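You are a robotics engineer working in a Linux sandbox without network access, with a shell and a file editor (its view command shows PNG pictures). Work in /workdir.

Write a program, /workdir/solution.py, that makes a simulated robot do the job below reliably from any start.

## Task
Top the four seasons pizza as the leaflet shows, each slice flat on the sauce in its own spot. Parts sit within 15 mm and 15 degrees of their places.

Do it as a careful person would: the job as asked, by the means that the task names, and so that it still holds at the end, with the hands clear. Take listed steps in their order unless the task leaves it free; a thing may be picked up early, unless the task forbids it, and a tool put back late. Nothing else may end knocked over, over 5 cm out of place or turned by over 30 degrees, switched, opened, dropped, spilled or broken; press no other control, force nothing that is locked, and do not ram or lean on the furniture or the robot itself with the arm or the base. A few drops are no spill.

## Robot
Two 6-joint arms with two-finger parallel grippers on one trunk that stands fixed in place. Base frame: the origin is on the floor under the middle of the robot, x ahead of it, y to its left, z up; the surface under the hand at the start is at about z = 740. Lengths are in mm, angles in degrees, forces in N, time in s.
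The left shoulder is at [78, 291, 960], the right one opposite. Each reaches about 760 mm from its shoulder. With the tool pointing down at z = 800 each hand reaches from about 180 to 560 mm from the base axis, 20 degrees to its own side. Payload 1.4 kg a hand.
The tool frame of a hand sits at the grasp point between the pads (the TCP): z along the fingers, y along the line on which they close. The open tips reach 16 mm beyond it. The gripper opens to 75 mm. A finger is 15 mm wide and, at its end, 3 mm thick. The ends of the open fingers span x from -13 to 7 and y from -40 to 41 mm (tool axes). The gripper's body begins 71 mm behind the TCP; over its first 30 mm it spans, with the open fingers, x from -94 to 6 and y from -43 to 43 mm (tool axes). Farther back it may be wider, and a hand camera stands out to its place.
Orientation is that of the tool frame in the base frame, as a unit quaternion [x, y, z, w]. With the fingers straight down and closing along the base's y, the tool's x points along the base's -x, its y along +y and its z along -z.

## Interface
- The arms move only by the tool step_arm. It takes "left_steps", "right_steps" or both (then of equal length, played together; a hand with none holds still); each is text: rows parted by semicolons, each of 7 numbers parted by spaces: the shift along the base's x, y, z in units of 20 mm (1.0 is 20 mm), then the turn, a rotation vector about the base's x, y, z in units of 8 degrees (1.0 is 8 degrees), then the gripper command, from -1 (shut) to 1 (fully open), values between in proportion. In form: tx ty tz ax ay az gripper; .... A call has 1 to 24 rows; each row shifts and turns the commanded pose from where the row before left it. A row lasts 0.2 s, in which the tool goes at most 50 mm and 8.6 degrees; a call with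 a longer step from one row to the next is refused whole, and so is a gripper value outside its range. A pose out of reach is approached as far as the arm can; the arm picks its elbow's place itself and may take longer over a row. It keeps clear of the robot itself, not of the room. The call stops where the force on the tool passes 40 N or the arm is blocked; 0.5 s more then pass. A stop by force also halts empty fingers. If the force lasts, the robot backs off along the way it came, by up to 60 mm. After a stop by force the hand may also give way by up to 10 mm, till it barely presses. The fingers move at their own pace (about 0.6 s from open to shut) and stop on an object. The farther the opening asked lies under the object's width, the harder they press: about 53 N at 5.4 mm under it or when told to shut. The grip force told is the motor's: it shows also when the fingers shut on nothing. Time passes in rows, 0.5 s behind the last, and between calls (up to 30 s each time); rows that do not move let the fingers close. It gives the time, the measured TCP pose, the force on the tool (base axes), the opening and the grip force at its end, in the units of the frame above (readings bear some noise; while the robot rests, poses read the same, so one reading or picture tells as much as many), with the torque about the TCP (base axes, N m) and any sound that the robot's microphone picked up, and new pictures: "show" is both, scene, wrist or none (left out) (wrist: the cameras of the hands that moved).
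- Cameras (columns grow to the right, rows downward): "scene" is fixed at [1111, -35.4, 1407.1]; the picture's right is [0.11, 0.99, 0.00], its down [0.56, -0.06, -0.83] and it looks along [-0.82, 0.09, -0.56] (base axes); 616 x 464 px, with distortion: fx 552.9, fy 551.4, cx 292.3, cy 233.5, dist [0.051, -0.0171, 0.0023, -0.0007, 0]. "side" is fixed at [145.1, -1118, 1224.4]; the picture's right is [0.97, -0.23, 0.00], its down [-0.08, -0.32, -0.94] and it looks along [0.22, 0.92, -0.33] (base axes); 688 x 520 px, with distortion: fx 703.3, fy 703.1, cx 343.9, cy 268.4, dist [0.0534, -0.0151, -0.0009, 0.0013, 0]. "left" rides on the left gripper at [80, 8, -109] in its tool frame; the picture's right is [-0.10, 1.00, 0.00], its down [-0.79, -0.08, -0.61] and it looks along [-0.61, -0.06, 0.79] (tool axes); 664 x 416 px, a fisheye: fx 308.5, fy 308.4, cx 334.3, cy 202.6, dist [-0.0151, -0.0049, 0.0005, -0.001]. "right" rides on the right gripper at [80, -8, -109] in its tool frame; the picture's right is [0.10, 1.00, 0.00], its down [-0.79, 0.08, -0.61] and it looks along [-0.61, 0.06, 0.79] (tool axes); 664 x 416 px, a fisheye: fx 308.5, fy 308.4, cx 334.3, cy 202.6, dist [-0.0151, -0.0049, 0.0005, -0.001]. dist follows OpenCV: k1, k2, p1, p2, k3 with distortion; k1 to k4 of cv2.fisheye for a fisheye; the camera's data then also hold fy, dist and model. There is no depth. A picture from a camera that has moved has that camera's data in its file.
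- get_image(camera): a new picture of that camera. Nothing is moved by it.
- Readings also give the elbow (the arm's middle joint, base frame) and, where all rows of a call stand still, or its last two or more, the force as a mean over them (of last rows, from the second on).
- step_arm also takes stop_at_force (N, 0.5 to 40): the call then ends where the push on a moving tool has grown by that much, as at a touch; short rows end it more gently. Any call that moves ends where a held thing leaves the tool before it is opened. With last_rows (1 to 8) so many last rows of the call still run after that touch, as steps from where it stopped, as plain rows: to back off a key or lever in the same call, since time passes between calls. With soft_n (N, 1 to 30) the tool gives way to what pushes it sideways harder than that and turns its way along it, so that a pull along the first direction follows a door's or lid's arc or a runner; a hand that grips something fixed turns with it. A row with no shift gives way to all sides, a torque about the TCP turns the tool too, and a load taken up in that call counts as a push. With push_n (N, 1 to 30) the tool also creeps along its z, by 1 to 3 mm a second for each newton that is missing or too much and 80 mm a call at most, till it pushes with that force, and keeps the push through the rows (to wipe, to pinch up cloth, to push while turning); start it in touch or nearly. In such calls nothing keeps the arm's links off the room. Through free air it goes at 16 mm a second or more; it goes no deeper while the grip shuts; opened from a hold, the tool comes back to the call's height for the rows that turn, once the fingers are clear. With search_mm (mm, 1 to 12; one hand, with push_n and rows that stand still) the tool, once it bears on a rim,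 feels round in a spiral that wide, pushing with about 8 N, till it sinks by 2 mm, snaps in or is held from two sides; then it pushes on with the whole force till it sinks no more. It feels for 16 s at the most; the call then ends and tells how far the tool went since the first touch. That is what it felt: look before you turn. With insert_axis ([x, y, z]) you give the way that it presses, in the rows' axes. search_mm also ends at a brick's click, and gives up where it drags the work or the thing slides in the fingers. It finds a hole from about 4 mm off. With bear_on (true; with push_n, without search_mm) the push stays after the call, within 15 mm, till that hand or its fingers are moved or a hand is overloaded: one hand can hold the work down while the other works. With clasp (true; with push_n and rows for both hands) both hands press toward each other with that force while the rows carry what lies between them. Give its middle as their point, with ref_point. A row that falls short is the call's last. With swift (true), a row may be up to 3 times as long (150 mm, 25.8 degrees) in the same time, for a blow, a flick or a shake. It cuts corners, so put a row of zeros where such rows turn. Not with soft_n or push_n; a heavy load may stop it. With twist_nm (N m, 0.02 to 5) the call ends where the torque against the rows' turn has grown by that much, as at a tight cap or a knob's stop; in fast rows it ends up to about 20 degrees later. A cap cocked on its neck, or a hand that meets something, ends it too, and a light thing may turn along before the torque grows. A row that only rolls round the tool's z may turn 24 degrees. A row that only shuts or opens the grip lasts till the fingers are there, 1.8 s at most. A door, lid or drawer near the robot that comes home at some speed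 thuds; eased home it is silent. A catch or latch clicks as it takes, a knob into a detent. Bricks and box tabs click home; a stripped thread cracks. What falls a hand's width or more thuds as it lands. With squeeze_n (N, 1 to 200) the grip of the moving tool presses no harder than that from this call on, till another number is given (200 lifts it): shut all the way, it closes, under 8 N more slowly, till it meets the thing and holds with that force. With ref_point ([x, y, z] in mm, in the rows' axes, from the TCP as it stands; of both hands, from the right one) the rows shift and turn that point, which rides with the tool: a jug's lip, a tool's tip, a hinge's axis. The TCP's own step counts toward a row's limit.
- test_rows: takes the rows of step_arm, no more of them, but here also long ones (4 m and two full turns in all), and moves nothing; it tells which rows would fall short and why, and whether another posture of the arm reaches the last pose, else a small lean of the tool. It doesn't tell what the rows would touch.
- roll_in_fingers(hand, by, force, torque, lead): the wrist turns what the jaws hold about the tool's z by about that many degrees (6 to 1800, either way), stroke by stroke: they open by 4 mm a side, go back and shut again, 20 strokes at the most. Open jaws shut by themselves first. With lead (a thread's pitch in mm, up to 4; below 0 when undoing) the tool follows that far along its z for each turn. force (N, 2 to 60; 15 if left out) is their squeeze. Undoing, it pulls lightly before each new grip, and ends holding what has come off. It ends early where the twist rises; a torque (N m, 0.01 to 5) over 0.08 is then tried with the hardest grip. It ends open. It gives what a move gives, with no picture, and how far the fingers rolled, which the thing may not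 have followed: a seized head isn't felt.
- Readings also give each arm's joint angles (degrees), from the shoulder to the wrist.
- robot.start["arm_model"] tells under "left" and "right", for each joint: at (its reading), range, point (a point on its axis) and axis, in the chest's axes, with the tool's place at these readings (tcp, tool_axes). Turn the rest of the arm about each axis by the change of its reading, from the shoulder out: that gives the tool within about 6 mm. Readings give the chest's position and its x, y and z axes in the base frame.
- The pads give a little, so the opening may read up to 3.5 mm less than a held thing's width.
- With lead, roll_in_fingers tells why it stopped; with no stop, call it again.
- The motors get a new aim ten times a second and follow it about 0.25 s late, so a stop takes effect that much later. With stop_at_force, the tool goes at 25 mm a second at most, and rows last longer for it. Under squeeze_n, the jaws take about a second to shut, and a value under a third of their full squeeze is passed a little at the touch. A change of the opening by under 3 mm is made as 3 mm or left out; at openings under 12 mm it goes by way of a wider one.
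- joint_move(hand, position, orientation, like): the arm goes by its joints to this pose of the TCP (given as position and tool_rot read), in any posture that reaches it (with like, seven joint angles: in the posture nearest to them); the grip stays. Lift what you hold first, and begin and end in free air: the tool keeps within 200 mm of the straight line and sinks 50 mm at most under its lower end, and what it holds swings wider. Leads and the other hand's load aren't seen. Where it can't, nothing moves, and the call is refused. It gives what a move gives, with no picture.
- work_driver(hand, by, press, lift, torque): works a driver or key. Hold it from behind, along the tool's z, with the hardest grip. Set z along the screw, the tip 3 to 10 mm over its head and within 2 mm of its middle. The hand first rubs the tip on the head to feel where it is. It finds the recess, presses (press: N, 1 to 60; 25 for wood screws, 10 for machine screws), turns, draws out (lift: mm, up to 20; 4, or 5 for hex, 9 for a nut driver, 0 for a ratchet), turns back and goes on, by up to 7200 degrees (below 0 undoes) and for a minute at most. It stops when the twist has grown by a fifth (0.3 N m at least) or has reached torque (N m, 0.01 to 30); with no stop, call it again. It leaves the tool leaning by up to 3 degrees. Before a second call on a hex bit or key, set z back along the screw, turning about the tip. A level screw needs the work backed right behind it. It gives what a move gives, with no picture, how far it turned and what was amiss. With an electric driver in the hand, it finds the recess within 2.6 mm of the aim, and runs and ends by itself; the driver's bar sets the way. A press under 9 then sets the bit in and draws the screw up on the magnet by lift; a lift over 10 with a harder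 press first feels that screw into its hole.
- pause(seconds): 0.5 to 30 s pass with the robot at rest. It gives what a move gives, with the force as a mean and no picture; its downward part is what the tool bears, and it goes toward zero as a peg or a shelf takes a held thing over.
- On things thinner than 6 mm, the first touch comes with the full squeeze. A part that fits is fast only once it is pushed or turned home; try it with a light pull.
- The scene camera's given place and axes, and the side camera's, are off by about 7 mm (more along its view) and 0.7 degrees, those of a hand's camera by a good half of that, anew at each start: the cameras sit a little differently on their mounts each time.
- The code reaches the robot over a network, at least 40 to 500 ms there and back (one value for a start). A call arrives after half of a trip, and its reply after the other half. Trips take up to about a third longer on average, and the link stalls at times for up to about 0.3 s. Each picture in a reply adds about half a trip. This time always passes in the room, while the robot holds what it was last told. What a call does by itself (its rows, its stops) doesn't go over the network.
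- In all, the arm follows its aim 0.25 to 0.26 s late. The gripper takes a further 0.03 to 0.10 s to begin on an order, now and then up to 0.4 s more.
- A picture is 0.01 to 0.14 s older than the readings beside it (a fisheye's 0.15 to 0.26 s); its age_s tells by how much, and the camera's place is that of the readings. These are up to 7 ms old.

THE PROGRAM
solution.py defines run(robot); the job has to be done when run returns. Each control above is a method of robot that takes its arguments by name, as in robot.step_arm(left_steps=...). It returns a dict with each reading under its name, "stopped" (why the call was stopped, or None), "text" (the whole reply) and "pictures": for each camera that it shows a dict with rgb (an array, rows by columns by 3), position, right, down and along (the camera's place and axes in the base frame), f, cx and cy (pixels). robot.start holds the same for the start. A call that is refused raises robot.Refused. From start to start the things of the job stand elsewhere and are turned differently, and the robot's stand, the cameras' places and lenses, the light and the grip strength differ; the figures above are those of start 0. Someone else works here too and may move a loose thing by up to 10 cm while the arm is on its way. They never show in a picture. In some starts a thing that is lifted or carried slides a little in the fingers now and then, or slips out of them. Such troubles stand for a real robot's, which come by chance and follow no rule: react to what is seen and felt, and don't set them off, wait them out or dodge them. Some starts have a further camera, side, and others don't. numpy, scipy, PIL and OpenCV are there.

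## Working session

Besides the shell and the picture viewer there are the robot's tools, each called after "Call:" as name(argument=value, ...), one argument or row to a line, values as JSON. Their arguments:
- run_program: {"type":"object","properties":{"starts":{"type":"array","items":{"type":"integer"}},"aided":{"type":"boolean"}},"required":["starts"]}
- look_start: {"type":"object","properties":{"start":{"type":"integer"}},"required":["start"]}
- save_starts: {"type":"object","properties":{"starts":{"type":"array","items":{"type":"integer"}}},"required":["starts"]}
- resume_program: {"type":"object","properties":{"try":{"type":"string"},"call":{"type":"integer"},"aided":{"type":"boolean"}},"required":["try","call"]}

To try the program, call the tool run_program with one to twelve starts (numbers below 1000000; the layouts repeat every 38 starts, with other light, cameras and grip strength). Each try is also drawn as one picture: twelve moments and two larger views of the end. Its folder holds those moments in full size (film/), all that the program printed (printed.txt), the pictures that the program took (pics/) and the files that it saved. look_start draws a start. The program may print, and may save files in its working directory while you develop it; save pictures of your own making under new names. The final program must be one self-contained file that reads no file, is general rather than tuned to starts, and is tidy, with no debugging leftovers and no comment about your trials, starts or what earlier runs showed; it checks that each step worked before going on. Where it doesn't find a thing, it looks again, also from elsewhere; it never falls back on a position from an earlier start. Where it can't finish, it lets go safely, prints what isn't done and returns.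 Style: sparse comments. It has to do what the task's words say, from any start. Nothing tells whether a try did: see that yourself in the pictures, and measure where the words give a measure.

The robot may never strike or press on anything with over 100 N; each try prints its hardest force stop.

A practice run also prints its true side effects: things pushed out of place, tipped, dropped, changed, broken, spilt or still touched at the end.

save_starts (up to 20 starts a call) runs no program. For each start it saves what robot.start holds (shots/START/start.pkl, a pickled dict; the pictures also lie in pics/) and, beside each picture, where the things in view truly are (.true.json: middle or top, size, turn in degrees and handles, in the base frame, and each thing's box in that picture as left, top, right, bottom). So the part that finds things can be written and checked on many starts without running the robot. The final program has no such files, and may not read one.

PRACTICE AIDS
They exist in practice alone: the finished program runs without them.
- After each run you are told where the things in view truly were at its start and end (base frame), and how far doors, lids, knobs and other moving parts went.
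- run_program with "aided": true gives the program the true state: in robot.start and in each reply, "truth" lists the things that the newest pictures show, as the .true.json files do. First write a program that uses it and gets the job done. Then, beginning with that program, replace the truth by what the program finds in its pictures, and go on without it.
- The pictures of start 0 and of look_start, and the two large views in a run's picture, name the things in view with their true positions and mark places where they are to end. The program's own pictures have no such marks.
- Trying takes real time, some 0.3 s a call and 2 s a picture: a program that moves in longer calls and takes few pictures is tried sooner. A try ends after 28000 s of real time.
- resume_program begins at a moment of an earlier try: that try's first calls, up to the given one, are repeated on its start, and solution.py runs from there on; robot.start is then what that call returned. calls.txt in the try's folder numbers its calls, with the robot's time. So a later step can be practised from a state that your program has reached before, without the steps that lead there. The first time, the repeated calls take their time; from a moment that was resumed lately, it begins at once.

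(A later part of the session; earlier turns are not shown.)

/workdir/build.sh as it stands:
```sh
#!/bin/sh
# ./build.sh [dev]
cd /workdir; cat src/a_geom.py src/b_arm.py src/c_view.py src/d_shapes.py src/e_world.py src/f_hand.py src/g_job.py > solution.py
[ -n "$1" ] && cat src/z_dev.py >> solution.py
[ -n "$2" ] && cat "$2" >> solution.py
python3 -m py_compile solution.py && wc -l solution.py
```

```bash
cd /workdir && cat src/f_hand.py src/z_dev.py
```

```text
def tool_pose(stance):
    """A stance is x and y between the pads, z of the fingertips, yaw and pitch."""
    R = attitude(*stance[3:])
    return stance[:3] - np.r_[(R @ PAD)[:2], min(R[2] @ NEAR_TIP, R[2] @ FAR_TIP)], R


def at_height(stance, z):
    return np.r_[stance[:2], z, stance[3:]]


def camera_pose(picture):
    axes = np.array([picture[key] for key in ("right", "down", "along")]).T
    return np.array(picture["position"]), Rotation.from_matrix(axes).as_matrix()


class Hand:
    """One arm, steered by where its fingers truly are."""

    SQUEEZE = 4.0

    def __init__(self, robot, side, world):
        self.robot, self.side, self.world = robot, side, world
        self.arm = Arm(robot.start, side)
        self.slots = np.arange(36) + 36 * (side == "right")
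        self.outward = 1 if side == "left" else -1
        self.q, self.slack = self.arm.rest, np.zeros(6)
        self.read(robot.start)
        self.stay()
        self.opening = self.width
        self.held = self.hold = self.view = self.camera_slopes = None

        picture = robot.start["pictures"][side]
        self.mount = self.nominal = joined(inverted(self.reading), camera_pose(picture))
        self.mount_fits = []
        self.find_mount(picture)
        view = View(picture, joined(self.pose(), self.mount))
        view.cover_gripper(self.pose(), self.width)
        self.gains = view.white_balance(WORK_AREA.mean(0), TABLE)

    def read(self, reply):
        def value(name):
            return reply[f"{self.side}_{name}"]

        self.reading = np.array(value("position")), Rotation.from_quat(value("tool_rot")).as_matrix()
        self.width, self.squeeze = value("width"), value("finger_force")
        q = np.radians(value("joint angles"))[self.arm.joints]
        turn = np.degrees(q - self.q)
        self.q, self.slack = q, np.where(abs(turn) > 0.15, np.sign(turn), self.slack)
        self.world.drift(self, norm(turn))

    def pose(self, change=0):
        true = self.arm.true_pose(self.q, self.slack, self.world.errors[self.slots] + change)
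        return moved(self.reading, step_between(self.arm.forward(self.q)[:2], true))

    def stay(self):
        """Takes the place where the hand has stopped as the one it was sent to."""
        t, R = self.pose()
        angles = bearing(R[:, 1]) - 90, -np.degrees(np.arcsin(R[2, 0]))
        self.command = self.reading
        self.stance = self.unwound(np.r_[t - tool_pose(np.r_[0, 0, 0, angles])[0], angles])

    def heading(self, xy):
        return bearing(xy - self.arm.foot[:2])

    def unwound(self, stance):
        heading = self.heading(stance[:2])
        return np.r_[stance[:3], heading + wrap(stance[3] - heading), stance[4]]

    def reaches(self, stance):
        """Whether the arm can stand there, its camera clear of the trunk."""
        if abs(wrap(stance[3] - self.heading(stance[:2]))) > 100:
            return False
        goal = tool_pose(stance)
        q = self.arm.inverse(goal, 0, self.world.errors[self.slots], margin=4)
        return q is not None and all(norm(np.maximum(placed(pose, CAMERA_MIDDLE)[::2] - TRUNK_EDGE, 0)) > 42
                                     for pose in (goal, self.arm.forward(q)[:2]))

    def aim(self, stance, origin):
        """The reading at a stance, and the command that gets there from `origin` against friction."""
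        goal, errors = tool_pose(stance), self.world.errors[self.slots]
        q = self.arm.inverse(goal, self.slack, errors, margin=0)
        if q is None:
            return [moved(goal, step_between(self.pose(), self.reading))] * 2
        target, slopes = self.arm.forward(q)[:2], self.arm.slopes(q)
        way = np.clip(np.linalg.solve(slopes, step_between(origin, target)) / 0.15, -1, 1)
        target = moved(target, step_between(self.arm.true_pose(q, np.where(abs(way) < 1, self.slack, way), errors), goal))
        return target, moved(target, slopes @ (Arm.STICKING * way))

    def send(self, poses):
        """Commands a row of poses. False if the robot stopped or fell short on the way."""
        rows, grip = [], min(self.opening / 37.5 - 1, 1)
        for pose in poses:
            step = step_between(self.command, pose) / np.repeat([20, 8], 3)
            rows.append(" ".join(f"{value:.4f}" for value in [*step, grip]))
            self.command = pose
        for first in range(0, len(rows), 24):
            steps = {f"{self.side}_steps": ";".join(rows[first:first + 24])}
            reply = self.robot.step_arm(**steps, squeeze_n=self.SQUEEZE)
            self.read(reply)
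            if reply["stopped"] or f"{self.side} hand out of reach" in reply["text"]:
                self.stay()
                return False
        return True

    def move(self, *stances, pace=40):
        """Straight legs through the stances, at up to `pace` mm a row."""
        poses, target, command = [], self.reading, self.command
        for stance in stances:
            start, end = self.stance, self.unwound(stance)
            before = step_between(tool_pose(start), command)
            target, command = self.aim(end, target)
            after = step_between(tool_pose(end), command)
            whole = end - start
            effort = max(norm(whole[:3] + after[:3] - before[:3]) / pace, (norm(whole[3:]) + norm((after - before)[3:])) / 7.5)
            count = int(np.ceil(effort + min(2, 2 * effort - 0.6))) or 1
            speeds = np.minimum(np.minimum(np.arange(count) + 1, count - np.arange(count)), 3)
            poses += [moved(tool_pose(start + part * whole), before + part * (after - before))
                      for part in np.cumsum(speeds) / speeds.sum()]
            self.stance = end
        if not self.send(poses):
            return False
        self.command = moved(self.command, np.clip(step_between(target, self.reading), -2.5, 2.5) * np.repeat([0.5, 0.3], 3))
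        return True

    def miss(self):
        return step_between(self.pose(), tool_pose(self.stance))[:3]

    def shift(self, stance, within=1.5):
        """A short, slow and exact move. Gives the distance that is left."""
        for _ in range(4):
            if not self.move(stance, pace=15):
                return np.inf
            if norm(self.miss()) < within or self.miss()[2] < -5:
                break
        return norm(self.miss())

    def rise(self, z=CLEAR, pace=20):
        return self.stance[2] > z - 1 or self.move(at_height(self.stance, z), pace=pace)

    def travel(self, stance):
        """Up, across and down."""
        legs = [at_height(self.stance, CLEAR)] * int(self.stance[2] < CLEAR - 1)
        legs += [at_height(stance, CLEAR)] * int(stance[2] < CLEAR - 1)
        return self.move(*legs, stance, pace=30 if self.held else 45)

    def open(self, opening):
        self.opening = min(opening, 75)
        for _ in range(4):
            if self.opening - self.width > 2 or self.width - self.opening > 3:
                self.send([self.command])

    def shut(self):
        """Closes gently. Gives the width of what is held."""
        self.opening = 0
        for _ in range(5):
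            self.send([self.command] * 3)
            if self.squeeze > 0.5 * self.SQUEEZE:
                break
        return self.width

    def find_mount(self, picture):
        """Tells from the fingers in its picture how the camera sits on the hand."""
        fit = Fingers(self.width).locate(View(picture, self.nominal))
        if fit.support > 0.75:
            self.mount_fits.append(step_between(self.nominal, joined(inverted(fit.pose), self.nominal)))
            self.mount = moved(self.nominal, np.median(self.mount_fits, axis=0))

    def look(self, picture=None):
        picture = picture or self.robot.get_image(camera=self.side)["pictures"][self.side]
        self.reading = joined(camera_pose(picture), inverted(self.nominal))
        if len(self.mount_fits) < 5 and self.width > 70:
            self.find_mount(picture)
        tool = self.pose()
        view = self.view = View(picture, joined(tool, self.mount), self.gains)
        view.cover_gripper(tool, self.width)
        self.camera_slopes = 100 * np.array([step_between(view.pose, joined(self.pose(change), self.mount))
                                             for change in 0.01 * np.eye(36)]).T
        if self.held:
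            self.check_hold(view, tool)
        self.world.observe(self)

    def check_hold(self, view, tool):
        """Measures how the held slice, which gives a little, sits between the fingers."""
        thing, across = self.held, tool[1][:, 1]
        t, R = thing.pose = joined(tool, self.hold)
        natural = np.ptp(thing.shape.footprint @ (across @ R)[:2])
        squash = np.eye(3) - np.clip(1 - (self.width + 1) / natural, 0, 0.2) * np.outer(across, across)
        guess = t, squash @ R
        fit = (thing.shape.measure(view, guess, (2, 2, 1.5, 4, 4, 6))
               or thing.shape.measure(view, thing.shape.align(view, guess), (5, 5, 3, 12, 12, 12)))
        if fit and norm(fit.pose[0] - t) < 15:
            thing.pose = fit.pose[0], Rotation.from_matrix(np.linalg.solve(squash, fit.pose[1])).as_matrix()
            thing.sightings = [(view, thing.pose)]
            self.hold = joined(inverted(tool), thing.pose)
        view.cover(thing.hull(), 3)


# ---- development harness (not in the final program)
import pickle, traceback, functools, time as _time
_run = run
_log, _calls, _truth, _lines = [], [], {}, []
def _say(*a):
    _lines.append(' '.join(str(x) for x in a))
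class _Proxy:
    def __init__(s, r):
        s._r, s.Refused = r, r.Refused
        s.start = s._note('start', {}, r.start)
    def _note(s, name, kw, reply):
        _log.append((name, kw, reply)); _calls.append(_time.time())
        if reply.get('stopped'): _say('   STOP', len(_log) - 1, reply['stopped'][:90])
        return {k: v for k, v in reply.items() if k != 'truth'}
    def __getattr__(s, name):
        return lambda **kw: s._note(name, kw, getattr(s._r, name)(**kw))
def _fmt(x):
    if isinstance(x, dict): return ''
    if isinstance(x, Hand): return x.side[0].upper()
    if isinstance(x, Thing): return x.shape.name[:4] + str(np.round(x.pose[0]).astype(int).tolist())
    if isinstance(x, Spot): return 'spot' + str(np.round(x.offset).astype(int).tolist())
    if isinstance(x, Grip): return 'g%d' % x.turn
    if isinstance(x, (np.ndarray, float)): return str(np.round(x, 1).tolist()).replace(' ', '')
    if isinstance(x, (list, tuple)): return '(' + ' '.join(map(_fmt, x)) + ')'
    return getattr(x, 'name', None) or ('f' if callable(x) else str(x))
def _trace(cls, name, extra=None):
    f = getattr(cls, name)
    def g(s, *a, **k):
        n, args = len(_log), _fmt(a); out = f(s, *a, **k)
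        _say(n, '%.0fs' % next((r['time'] for _, _, r in _log[::-1] if 'time' in r), 0), name, args, '->', _fmt(out), extra(s, *a) if extra else '', '+%d' % (len(_log) - n))
        return out
    setattr(cls, name, g)
def _errs(hand, *a):
    T = _log and _log[-1][2].get("truth") or []; out = []; w = hand.world
    for t in w.things + ([hand.held] if hand.held else []):
        if not t.seen_in(hand.view):
            if t.misses or t is hand.held: out.append(t.shape.name[:3] + '-miss')
            continue
        c = [x for x in T if t.shape.name in x['name']]
        if not c: out.append(t.shape.name[:3]); continue
        x = min(c, key=lambda x: norm(t.xy - x['centre'][:2])); d = t.xy - x['centre'][:2]
        z = t.pose[0][2] - (x['foot_top_z'][1] - 9 * (t.shape is BASE))
        out.append('%s%s(%.0f,%.0f,%.0f%s)' % ('H' * (t is hand.held), t.shape.name[:3], *d, z, ',%.0f' % wrap(t.yaw - x['yaw'] - 90 * (t.shape is MUSHROOM)) if t.shape in (BASE, MUSHROOM) else ''))
    return hand.side[0].upper() + ' ' + ' '.join(out)
for _n in ('stroke', 'seat_base', 'plan_transfer', 'pick', 'place', 'find_base', 'seat', 'landing'): _trace(Job, _n)
_trace(Hand, 'look', _errs); _trace(Hand, 'shut'); _trace(Hand, 'shift'); _trace(Hand, 'move', lambda h, *a: _fmt(h.miss())); _trace(World, 'forget_base')
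def _verdict():
    T = next((r['truth'] for _, _, r in _log[::-1] if r.get('truth')), None)
    if not T: return 'no truth'
    b = [t for t in T if t['name'] == 'pizza base']
    if not b: return 'no base'
    b = b[0]; out = []; worst = 0
    for shape, places in LEAFLET:
        c = [t for t in T if shape.name in t['name']]
        for p in places:
            xy = b['centre'][:2] + turned(polar(*p), b['yaw'] + 90)
            t = min(c, key=lambda t: norm(xy - t['centre'][:2]), default=None)
            if t is None: out.append('none'); worst = 99; continue
            d = norm(xy - t['centre'][:2]); dz = t['foot_top_z'][0] - 760; a = wrap(t['yaw'] - b['yaw']) * (shape is MUSHROOM)
            out.append('%.0f' % d + ('z%d' % dz if abs(dz) > 1 else '') + ('t%d' % t['tilt'] if t['tilt'] > 2 else '') + ('/%d' % a if shape is MUSHROOM else ''))
            worst = max(worst, d, abs(a), t['tilt'], 5 * abs(dz))
    return ('OK ' if worst < 15 else 'FAIL ') + ' '.join(out) + ' yaw %d' % b['yaw']
def run(robot):
    t0 = _time.time(); p = _Proxy(robot)
    try: _run(p)
    except Exception: _say(traceback.format_exc()); print(traceback.format_exc()[-600:])
    finally:
        if 'truth' in robot.start: p.get_image(camera='scene')
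        print(_verdict(), 'calls', len(_log), 'pics', sum(n == 'get_image' for n, _, _ in _log), 'real %.0f' % (_time.time() - t0))
        open('trace.txt', 'w').write('\n'.join(_lines) + '\n' + _verdict() + '\n')
        pickle.dump(_log, open('log.pkl', 'wb')); pickle.dump(_calls, open('times.pkl', 'wb'))
```

```bash
cd /workdir && cat src/g_job.py
```

```text
TURNS = np.arange(-180, 180, 10.0)
PITCHES = (14, 20, 26, 31, 36, 40)


def crowding(gap, wanted):
    return np.maximum(wanted - gap, 0) ** 2


class Grip:
    """A slice between the pads, with the hand turned by `turn` against it."""

    def __init__(self, shape, turn):
        outline = turned(shape.footprint, -turn)
        low, high = outline[outline[:, 1].argmin()], outline[outline[:, 1].argmax()]
        self.turn, self.middle, self.width = turn, turned((low + high) / 2, turn), high[1] - low[1]
        self.skew = abs(high[0] - low[0])

    def fingers(self, play):
        """Points of the fingertips in the slice's frame, opened by `play` a side."""
        points = [[x, side * (self.width / 2 + y)] for x in (-10, -4, 3, 10)
                  for y in (0, play + 3.5) for side in (1, -1)]
        return self.middle + turned(points, self.turn)

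    def stance(self, xy, yaw, z, pitch):
        return np.r_[xy + turned(self.middle, yaw), z, yaw + self.turn, pitch]


class Spot:
    """A place of the leaflet, which goes with the base."""

    def __init__(self, world, shape, offset):
        self.world, self.shape, self.offset = world, shape, offset

    @property
    def yaw(self):
        return self.world.base.yaw + LEAFLET_UP

    @property
    def xy(self):
        return self.world.base.xy + turned(self.offset, self.yaw)

    def holds(self, thing):
        flat = abs(thing.floor - self.world.base.pose[0][2]) < 3.5 and thing.pose[1][2, 2] > np.cos(np.radians(7))
        upright = thing.shape is not MUSHROOM or abs(wrap(thing.yaw - self.yaw)) < 9
        return thing.shape is self.shape and norm(thing.xy - self.xy) < 10.5 and flat and upright

    def filled(self):
        return self.world.base is not None and any(map(self.holds, self.world.things))


class Job:
    def __init__(self, robot):
        self.world = World()
        self.hands = [Hand(robot, side, self.world) for side in ("left", "right")]
        self.spots = [Spot(self.world, shape, polar(*place)) for shape, places in LEAFLET for place in places]
        self.busy = list(self.hands)

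    def use(self, hand):
        """Parks the other hand out of the way."""
        for other in self.busy:
            if other is not hand:
                other.travel(np.array([300, 420 * other.outward, 900, 0, 0]))
        self.busy = [hand]
        return hand

    def nearest_hands(self, xy):
        return sorted(self.hands, key=lambda hand: norm(xy - hand.arm.foot[:2]) - 60 * (hand in self.busy))

    def next_spot(self, shape=None):
        return next((spot for spot in self.spots if shape in (None, spot.shape) and not spot.filled()), None)

    def spare(self, things):
        return [thing for thing in things if not any(spot.holds(thing) for spot in self.spots)]

    def look_from(self, hand, *stance):
        stance = np.array(stance, float)
        if not hand.reaches(stance):
            return False
        hand.opening = 75
        self.use(hand).travel(stance)
        hand.look()
        return True

    def search(self, hands, found):
        """Looks over the table, ever more closely, till `found` says so."""
        rounds = [[(420, 300, 860, 8), (520, 330, 850, 20), (280, 260, 870, 0)],
                  [(300, 450, 850, 0), (450, 450, 840, 14), (450, 130, 850, 14), (280, 80, 850, 0)],
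                  [(x, y, 830, 14 + (x > 400) * 10) for y in (440, 300, 160, 20) for x in (310, 400, 490)]]
        for places in rounds:
            for hand in hands:
                for x, y, z, pitch in places:
                    if found():
                        return True
                    y *= hand.outward
                    self.look_from(hand, x, y, z, hand.heading(np.array([x, y])) / 2, pitch)
        return bool(found())

    def look_at_base(self, hand, xy, slant=0):
        """A picture of the whole base from above."""
        yaw = hand.heading(xy) + slant
        return any(self.look_from(hand, *xy - polar(back, yaw), z, yaw, pitch) for back, z, pitch
                   in ((55, 865, 10), (70, 855, 14), (90, 850, 20), (110, 845, 26), (140, 845, 32)))

    def find_base(self, near=None):
        """Takes the base's pose afresh, from close by."""
        world = self.world
        for slant in (0, 0, 30, -30):
            if near is None:
                if not self.search(self.hands, lambda: world.base):
                    return False
                near = world.base.xy
            world.forget_base()
            for hand in self.nearest_hands(near):
                if not world.base:
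                    self.look_at_base(hand, near, slant)
            if world.base and norm(world.base.xy - near) < 45:
                return True
            near = world.base.xy if world.base else None
        return world.base is not None

    def seat(self):
        """Where the base is to lie: the middle of its board, as nearly as the arms' reach allows."""
        middle = (self.world.all_of(BOARD) or [self.world.base])[0].xy
        places = middle + square(90, 3).reshape(-1, 2)
        reach = [norm(places + spot.offset - self.hands[spot.shape not in (TOMATO, MUSHROOM)].arm.foot[:2])
                 for spot in self.spots]
        return places[(norm(places - middle) + 10 * np.maximum(np.max(reach, axis=0) - 635, 0)).argmin()]

    def plan_stroke(self, seat):
        """The best way to slide the base by its crust: a hand and its stances.

        Drawn sideways by the crust, the base turns about a point beyond its middle.
        """
        base, pivot = self.world.base, 80
        to_turn = wrap(-LEAFLET_UP - base.yaw)
        side, turn, pull = np.mgrid[0:360:10, -50:51:2.5, -50:101:4].reshape(3, -1)

        def middle(part, i=slice(None)):
            half = side[i] + part * turn[i] / 2
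            swing = 2 * pivot * np.sin(np.radians(part * turn[i] / 2))
            return base.xy + polar(part * pull[i], half) + polar(swing, half + 90)

        off = norm(middle(1) - seat)
        cost = abs(to_turn - turn) + 0.6 * off + 3 * np.maximum(off - 40, 0) + 0.05 * np.maximum(-pull, 0)
        best = [np.flatnonzero(side == one)[np.argsort(cost[side == one])[[0, 30, 120]]] for one in np.unique(side)]
        plans = []
        for i in np.ravel(best):
            parts = np.linspace(0, 1, 4)
            path = middle(parts, i) + polar(115, side[i] + parts * turn[i])
            z = placed(base.pose, lifted(polar(105, side[i] - base.yaw), 0))[2] + 1.5
            inner = base.xy + polar(96, side[i] + np.array([-5, 0, 5]))
            if self.world.room(inner, z, base).min() < 4 or path[:, 0].max() > seat[0] + 140:
                continue
            for hand in self.hands:
                yaws = side[i] + parts * turn[i] + 90
                yaws += 180 * (abs(wrap(yaws.mean() - hand.heading(path.mean(0)))) > 90)
                plans += [(cost[i] + 0.1 * pitch + 2 * (hand not in self.busy), hand,
                           np.c_[lifted(path, z), yaws, [pitch] * 4]) for pitch in PITCHES[::2]]
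        for _, hand, stances in sorted(plans, key=lambda plan: plan[0]):
            if all(map(hand.reaches, stances[[0, 3, 1]])):
                return hand, stances
        return None

    def stroke(self, hand, stances):
        """Pinches the crust and slides the base. Gives where its middle should now be."""
        base = self.world.base
        before = base.pose[0]
        hand.opening = 38
        self.use(hand).travel(at_height(stances[0], stances[0, 2] + 22))
        hand.open(38)
        hand.look()
        if base not in self.world.things or norm(base.pose[0] - before) > 12:
            return base.xy
        stances = stances + np.r_[base.pose[0] - before, 0, 0]
        end = base.xy
        if hand.shift(stances[0], 2) < 4 and 9 < hand.shut() < 25:
            hand.move(*stances[1:], pace=20)
            end = hand.stance[:2] + turned(base.xy - stances[0, :2], hand.stance[3] - stances[0, 3])
        hand.open(32)
        hand.rise()
        return end

    def seat_base(self):
        """Slides and turns the base till it lies on its board the way up that the leaflet shows."""
        for _ in range(14):
            base, seat = self.world.base, self.seat()
            if norm(base.xy - seat) < 9 and abs(wrap(base.yaw + LEAFLET_UP)) < 5:
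                return True
            plan = self.plan_stroke(seat)
            if not plan or not self.find_base(self.stroke(*plan)):
                return False
        return False

    def pick_costs(self, thing, grips):
        points = thing.xy + turned([grip.fingers(4) for grip in grips], thing.yaw)
        room = self.world.room(points, thing.floor + 3, thing).min(-1)
        cost = crowding(room, 5) + [3 * crowding(-grip.skew, -4) for grip in grips]
        if thing not in self.world.toppings():
            rims = [thing.room_to_rims(points, view, pose[0]).min(-1) for view, pose in thing.sightings]
            cost += np.mean(crowding(np.array(rims), 5), axis=0) if rims else 0
        cost += (30 * polar(1, TURNS + thing.yaw + 90) @ thing.pose[1][:2, 2]) ** 2
        for yaw in thing.failed_yaws:
            cost += 40 * (abs(wrap(2 * (TURNS + thing.yaw - yaw))) < 50)
        return cost

    def place_costs(self, spot, grips, without=None):
        """For each grip: how crowded the best place round the spot is, and that place."""
        shifts = square(7, 1).reshape(-1, 2)
        places = spot.xy + shifts[norm(shifts) < 7.1]
        outline = places[:, None] + turned(spot.shape.footprint, spot.yaw)
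        cost = 2 * crowding(self.world.room(outline, SAUCE + 3, without).min(-1), 6)
        cost += 0.25 * norm(places - spot.xy) ** 2
        for other in self.spots:
            if other is not spot and norm(other.xy - spot.xy) < 65 and not other.filled():
                cost += 0.5 * crowding(other.shape.distance(turned(outline - other.xy, -other.yaw)).min(-1), 8)
        best = np.argsort(cost)[:40]
        fingers = places[best, None] + turned([grip.fingers(2) for grip in grips], spot.yaw)[:, None]
        cost = cost[best] + crowding(self.world.room(fingers, SAUCE + 3, without).min(-1), 4)
        return cost.min(1), places[best[cost.argmin(1)]]

    def plan_transfer(self, thing, spot, hands):
        """The hand, pitch and grip that best take a slice to a spot."""
        grips = [Grip(thing.shape, turn) for turn in TURNS]
        picking, placing = self.pick_costs(thing, grips), self.place_costs(spot, grips, thing)[0]
        twist = abs(wrap(TURNS[:, None] - TURNS)) * (thing.shape is MUSHROOM)
        plans = []
        for hand in hands:
            strain = [(wrap(TURNS + at.yaw - hand.heading(at.xy)) / 40) ** 2 for at in (thing, spot)]
            if norm(hand.stance[:2] - thing.xy) < 25:
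                strain[0] += 5 * (abs(wrap(TURNS + thing.yaw - hand.stance[3])) > 6)
            cost = (picking + strain[0])[:, None] + placing + strain[1] + np.where(twist > 0, 300 + 5 * twist, 0)
            pairs = np.argwhere((cost < 1000) & (strain[0] < 12)[:, None] & (strain[1] < 7))
            plans += [(cost[i, j] + 0.4 * pitch, hand, pitch, i, j) for i, j in pairs for pitch in PITCHES]

        @functools.cache
        def reaches(hand, pitch, i, at):
            return hand.reaches(grips[i].stance(at.xy, at.yaw, (thing.floor if at is thing else SAUCE) + 3, pitch))

        for _, hand, pitch, i, j in sorted(plans, key=lambda plan: plan[0]):
            if reaches(hand, pitch, i, thing) and reaches(hand, pitch, j, spot):
                return hand, pitch, grips[i]
        return None

    def hover(self, thing, spot):
        """Brings a hand over a slice and looks at it. Gives the hand, pitch and grip, or None."""
        hands, hand = self.nearest_hands(thing.xy), None
        for count in range(4):
            plan = self.plan_transfer(thing, spot, hands)
            if not plan:
                break
            _, pitch, grip = plan
            stance = grip.stance(thing.xy, thing.yaw, max(thing.pose[0][2] + 18, SAUCE + 16), pitch)
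            if hand and thing.seen_in(hand.view) and (count > 2 or norm(hand.unwound(stance) - hand.stance) < 18):
                return plan
            hand = self.use(plan[0])
            hands, hand.opening = [hand], grip.width + 9
            hand.travel(stance)
            hand.look()
            if thing not in self.world.things or not self.world.base:
                return None
        thing.failed_yaws.append(hand.stance[3] if hand else 0)
        return None

    def pick(self, thing, spot):
        """Takes up a slice. Gives the hand that holds it, or None."""
        plan = self.hover(thing, spot)
        if not plan:
            return None
        hand, pitch, grip = plan
        stance = grip.stance(thing.xy, thing.yaw, thing.floor + 2.5, pitch)
        hand.open(grip.width + 9)
        if (hand.shift(at_height(stance, thing.pose[0][2] + 4), 2) < 4 and hand.shift(stance) < 3
                and -7 < hand.shut() - grip.width < 4):
            t, R = joined(inverted(hand.pose()), thing.pose)
            t[1] = turned(-grip.middle, -grip.turn)[1]
            hand.held, hand.hold = thing, (t, R)
            self.world.forget(thing)
            thing.failed_yaws.append(stance[3])
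            if hand.rise(pace=20) and hand.width > grip.width - 8:
                return hand
            hand.held = None
        else:
            thing.failed_yaws.append(stance[3])
        hand.open(grip.width + 9)
        hand.rise()
        hand.look()
        return None

    def landing(self, hand, spot):
        """The stance that stands the held slice in its spot, or None if there is no way."""
        base, shape, pitch = self.world.base, hand.held.shape, hand.stance[4]
        in_hand = -bearing((attitude(0, pitch) @ hand.hold[1])[:, 0])
        twists = np.array([0, -4, 4, -8, 8]) if shape is MUSHROOM else TURNS
        turns = twists + (in_hand if shape is MUSHROOM else hand.stance[3] - spot.yaw)
        costs, places = self.place_costs(spot, [Grip(shape, turn) for turn in turns])
        costs += (wrap(spot.yaw + turns - hand.heading(spot.xy)) / 40) ** 2
        if shape is MUSHROOM:
            costs += 3 * twists ** 2
        elif norm(hand.stance[:2] - spot.xy) < 25:
            costs += 5 * (twists != 0)
        for i in np.argsort(costs):
            stance = np.r_[0, 0, 0, spot.yaw + turns[i], pitch]
            pose = joined(tool_pose(stance), hand.hold)
            lowest = placed(pose, lifted(shape.footprint, -shape.height))[:, 2].min()
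            sauce = placed(base.pose, lifted(turned(places[i] - base.xy, -base.yaw), 0))[2]
            stance[:3] = *places[i] - pose[0][:2], sauce + np.clip(-lowest - SINK / 2, 1, 6)
            if hand.reaches(stance):
                return hand.unwound(stance)
        return None

    def let_go(self, hand):
        thing, hand.held = hand.held, None
        thing.pose = joined(hand.pose(), hand.hold)
        hand.open(max(hand.width + 8, 12))
        hand.rise(pace=15)
        return thing

    def place(self, hand):
        """Carries the held slice to the next spot for its kind and lets it go there."""
        world, shape, width = self.world, hand.held.shape, hand.width
        origin = at_height(hand.stance, hand.held.floor + 3.5)
        for count in range(4):
            spot = self.next_spot(shape) if world.base and hand.width > width - 6 else None
            stance = spot and self.landing(hand, spot)
            if stance is None:
                break
            above = at_height(stance, stance[2] + 16)
            if not count or norm(above - hand.stance) > 8:
                hand.travel(above)
                hand.look()
            elif (norm(step_between(hand.pose(), tool_pose(above))[:2]) < 1.2 or hand.shift(above, 1.2) < 4) and hand.width > width - 6:
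                hand.shift(stance)
                thing = self.let_go(hand)
                laid = Thing(shape, (lifted(thing.xy, world.base.pose[0][2] - SINK + shape.height),
                                     spin(UP * np.radians(thing.yaw))))
                world.add(laid, [2.5, 2.5, 0.5, 0.7, 0.7, 4])
                hand.look()
                return spot.filled()
        if hand.width > width - 6:
            hand.travel(origin)
        self.let_go(hand)
        hand.look()
        return False

    def next_move(self):
        """The slice to move next and its spot: a stray on the base, else the leaflet's next."""
        world = self.world
        for thing in self.spare(world.toppings()):
            return thing, self.next_spot(thing.shape)
        spot = self.next_spot()
        hands = self.hands if spot.shape in (TOMATO, MUSHROOM) else self.hands[::-1]
        if not self.search(hands, lambda: not world.base or self.spare(world.all_of(spot.shape))) or not world.base:
            return None, spot
        return min(self.spare(world.all_of(spot.shape)),
                   key=lambda thing: norm(thing.xy - spot.xy) + 300 * len(thing.failed_yaws)), spot

    def work(self):
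        world = self.world
        for hand in self.hands:
            for x, y, z, pitch in ((280, 260, 870, 0), (420, 300, 860, 8)):
                self.look_from(hand, x, y * hand.outward, z, 0, pitch)
        seated = False
        for _ in range(20):
            if not seated or not world.base:
                if not self.find_base(world.base.xy if world.base else None):
                    return
                self.seat_base()
                seated = True
            elif self.next_spot():
                thing, spot = self.next_move()
                hand = thing and self.pick(thing, spot)
                if hand:
                    self.place(hand)
                elif world.base and not thing:
                    return
            else:
                self.look_at_base(self.nearest_hands(world.base.xy)[0], world.base.xy)
                if not self.next_spot():
                    return


def run(robot):
    job = Job(robot)
    job.work()
    job.use(None)
    missing = [spot.shape.name for spot in job.spots if not spot.filled()]
    print("Not done: " + ", ".join(missing) if missing else "The pizza is topped.")
```

```bash
cd /workdir && ./build.sh dev
```

```text
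1527 solution.py
```

Call:
run_program(
  starts=[0,3],
  aided=true,
)

```text
start 0: the program ran to its end; ended at 367 s after 236 calls; force stops 0; side effects: top tomato0 broken; top tomato2 broken; picture: runs/013_start0/film.png
truly, at the start (base frame, mm): pizza base middle [367.0, 39.0, 761.0], turned -46.0 degrees; mozzarella slice middle [512.0, -208.0, 750.0], turned -84.0 degrees; tomato slice middle [356.0, 400.0, 749.0], turned 167.0 degrees; tomato slice middle [471.0, 380.0, 749.0], turned 60.0 degrees; tomato slice middle [225.0, 417.0, 745.0], turned -84.0 degrees; mushroom slice middle [308.0, 306.0, 749.0], turned -96.0 degrees; mushroom slice middle [387.0, 297.0, 749.0], turned -96.0 degrees; mushroom slice middle [467.0, 288.0, 749.0], turned -96.0 degrees; courgette slice middle [342.0, -307.0, 749.0], turned -84.0 degrees; courgette slice middle [422.0, -298.0, 749.0], turned -84.0 degrees; courgette slice middle [501.0, -289.0, 749.0], turned -84.0 degrees; olive ring middle [294.0, -231.0, 749.0], turned -84.0 degrees; olive ring middle [343.0, -226.0, 749.0], turned -84.0 degrees; olive ring middle [393.0, -220.0, 749.0], turned -84.0 degrees; olive ring middle [443.0, -215.0, 749.0], turned -84.0 degrees; round pizza board middle [433.0, 51.0, 746.0], turned -102.0 degrees
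truly, at the end (base frame, mm): pizza base middle [436.0, 49.0, 761.0], turned -85.0 degrees; mozzarella slice middle [433.0, 48.0, 766.0], turned 6.0 degrees; tomato slice middle [359.0, 410.0, 749.0], turned 171.0 degrees; tomato slice middle [462.0, 84.0, 766.0], turned 20.0 degrees; tomato slice middle [463.0, 127.0, 766.0], turned 107.0 degrees; mushroom slice middle [309.0, 308.0, 749.0], turned -97.0 degrees; mushroom slice middle [388.0, 299.0, 749.0], turned -97.0 degrees; mushroom slice middle [468.0, 290.0, 749.0], turned -97.0 degrees; courgette slice middle [342.0, -307.0, 749.0], turned -84.0 degrees; courgette slice middle [422.0, -298.0, 749.0], turned -84.0 degrees; courgette slice middle [501.0, -289.0, 749.0], turned -84.0 degrees; olive ring middle [294.0, -231.0, 749.0], turned -84.0 degrees; olive ring middle [343.0, -226.0, 749.0], turned -84.0 degrees; olive ring middle [393.0, -220.0, 749.0], turned -84.0 degrees; olive ring middle [443.0, -215.0, 749.0], turned -84.0 degrees; steel topping tray middle [394.0, 339.0, 745.0], turned -97.0 degrees
Not done: tomato, mushroom, mushroom, mushroom, courgette, courgette, courgette, olive, olive, olive, olive
FAIL 3 5 3 46 272z-16/-12 313z-16/-12 275z-16/-12 311z-16 270z-16 309z-16 299z-16 342z-16 324z-16 296z-16 yaw -85 calls 237 pics 71 real 1348

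start 3: the program ran to its end; ended at 582 s after 387 calls; force stops 0; side effects: top mushroom0 broken; picture: runs/013_start3/film.png
truly, at the start (base frame, mm): pizza base middle [366.0, -53.0, 761.0], turned 50.0 degrees; mozzarella slice middle [507.0, -185.0, 750.0], turned -85.0 degrees; tomato slice middle [350.0, 381.0, 749.0], turned -90.0 degrees; tomato slice middle [480.0, 471.0, 745.0], turned 55.0 degrees; tomato slice middle [604.0, 392.0, 745.0], turned 155.0 degrees; mushroom slice middle [350.0, 301.0, 749.0], turned -90.0 degrees; mushroom slice middle [430.0, 301.0, 749.0], turned -90.0 degrees; mushroom slice middle [510.0, 301.0, 749.0], turned -90.0 degrees; courgette slice middle [335.0, -281.0, 749.0], turned -85.0 degrees; courgette slice middle [415.0, -274.0, 749.0], turned -85.0 degrees; courgette slice middle [494.0, -266.0, 749.0], turned -85.0 degrees; olive ring middle [288.0, -205.0, 749.0], turned -85.0 degrees; olive ring middle [337.0, -201.0, 749.0], turned -85.0 degrees; olive ring middle [387.0, -196.0, 749.0], turned -85.0 degrees; olive ring middle [437.0, -191.0, 749.0], turned -85.0 degrees; blue topping tray middle [411.0, -234.0, 745.0], turned -85.0 degrees
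truly, at the end (base frame, mm): pizza base middle [404.0, 64.0, 761.0], turned -89.0 degrees; mozzarella slice middle [394.0, 65.0, 766.0], turned -47.0 degrees; tomato slice middle [436.0, 97.0, 766.0], turned -100.0 degrees; tomato slice middle [434.0, 141.0, 766.0], turned -45.0 degrees; tomato slice middle [480.0, 99.0, 766.0], turned 154.0 degrees; mushroom slice middle [431.0, 35.0, 786.0], turned -82.0 degrees; mushroom slice middle [439.0, 32.0, 765.0], turned -96.0 degrees; mushroom slice middle [426.0, 38.0, 775.0], turned -70.0 degrees; courgette slice middle [335.0, -281.0, 749.0], turned -85.0 degrees; courgette slice middle [415.0, -274.0, 749.0], turned -85.0 degrees; courgette slice middle [494.0, -267.0, 749.0], turned -85.0 degrees; olive ring middle [288.0, -205.0, 749.0], turned -85.0 degrees; olive ring middle [338.0, -201.0, 749.0], turned -85.0 degrees; olive ring middle [387.0, -196.0, 749.0], turned -85.0 degrees; olive ring middle [437.0, -192.0, 749.0], turned -85.0 degrees; steel topping tray middle [430.0, 341.0, 745.0], turned -90.0 degrees
Not done: mushroom, mushroom, mushroom, courgette, courgette, courgette, olive, olive, olive, olive
FAIL 10 2 5 3 3/-7 42/-7 39/-7 307z-16 266z-16 307z-16 295z-16 338z-16 321z-16 295z-16 yaw -89 calls 388 pics 85 real 2313
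```

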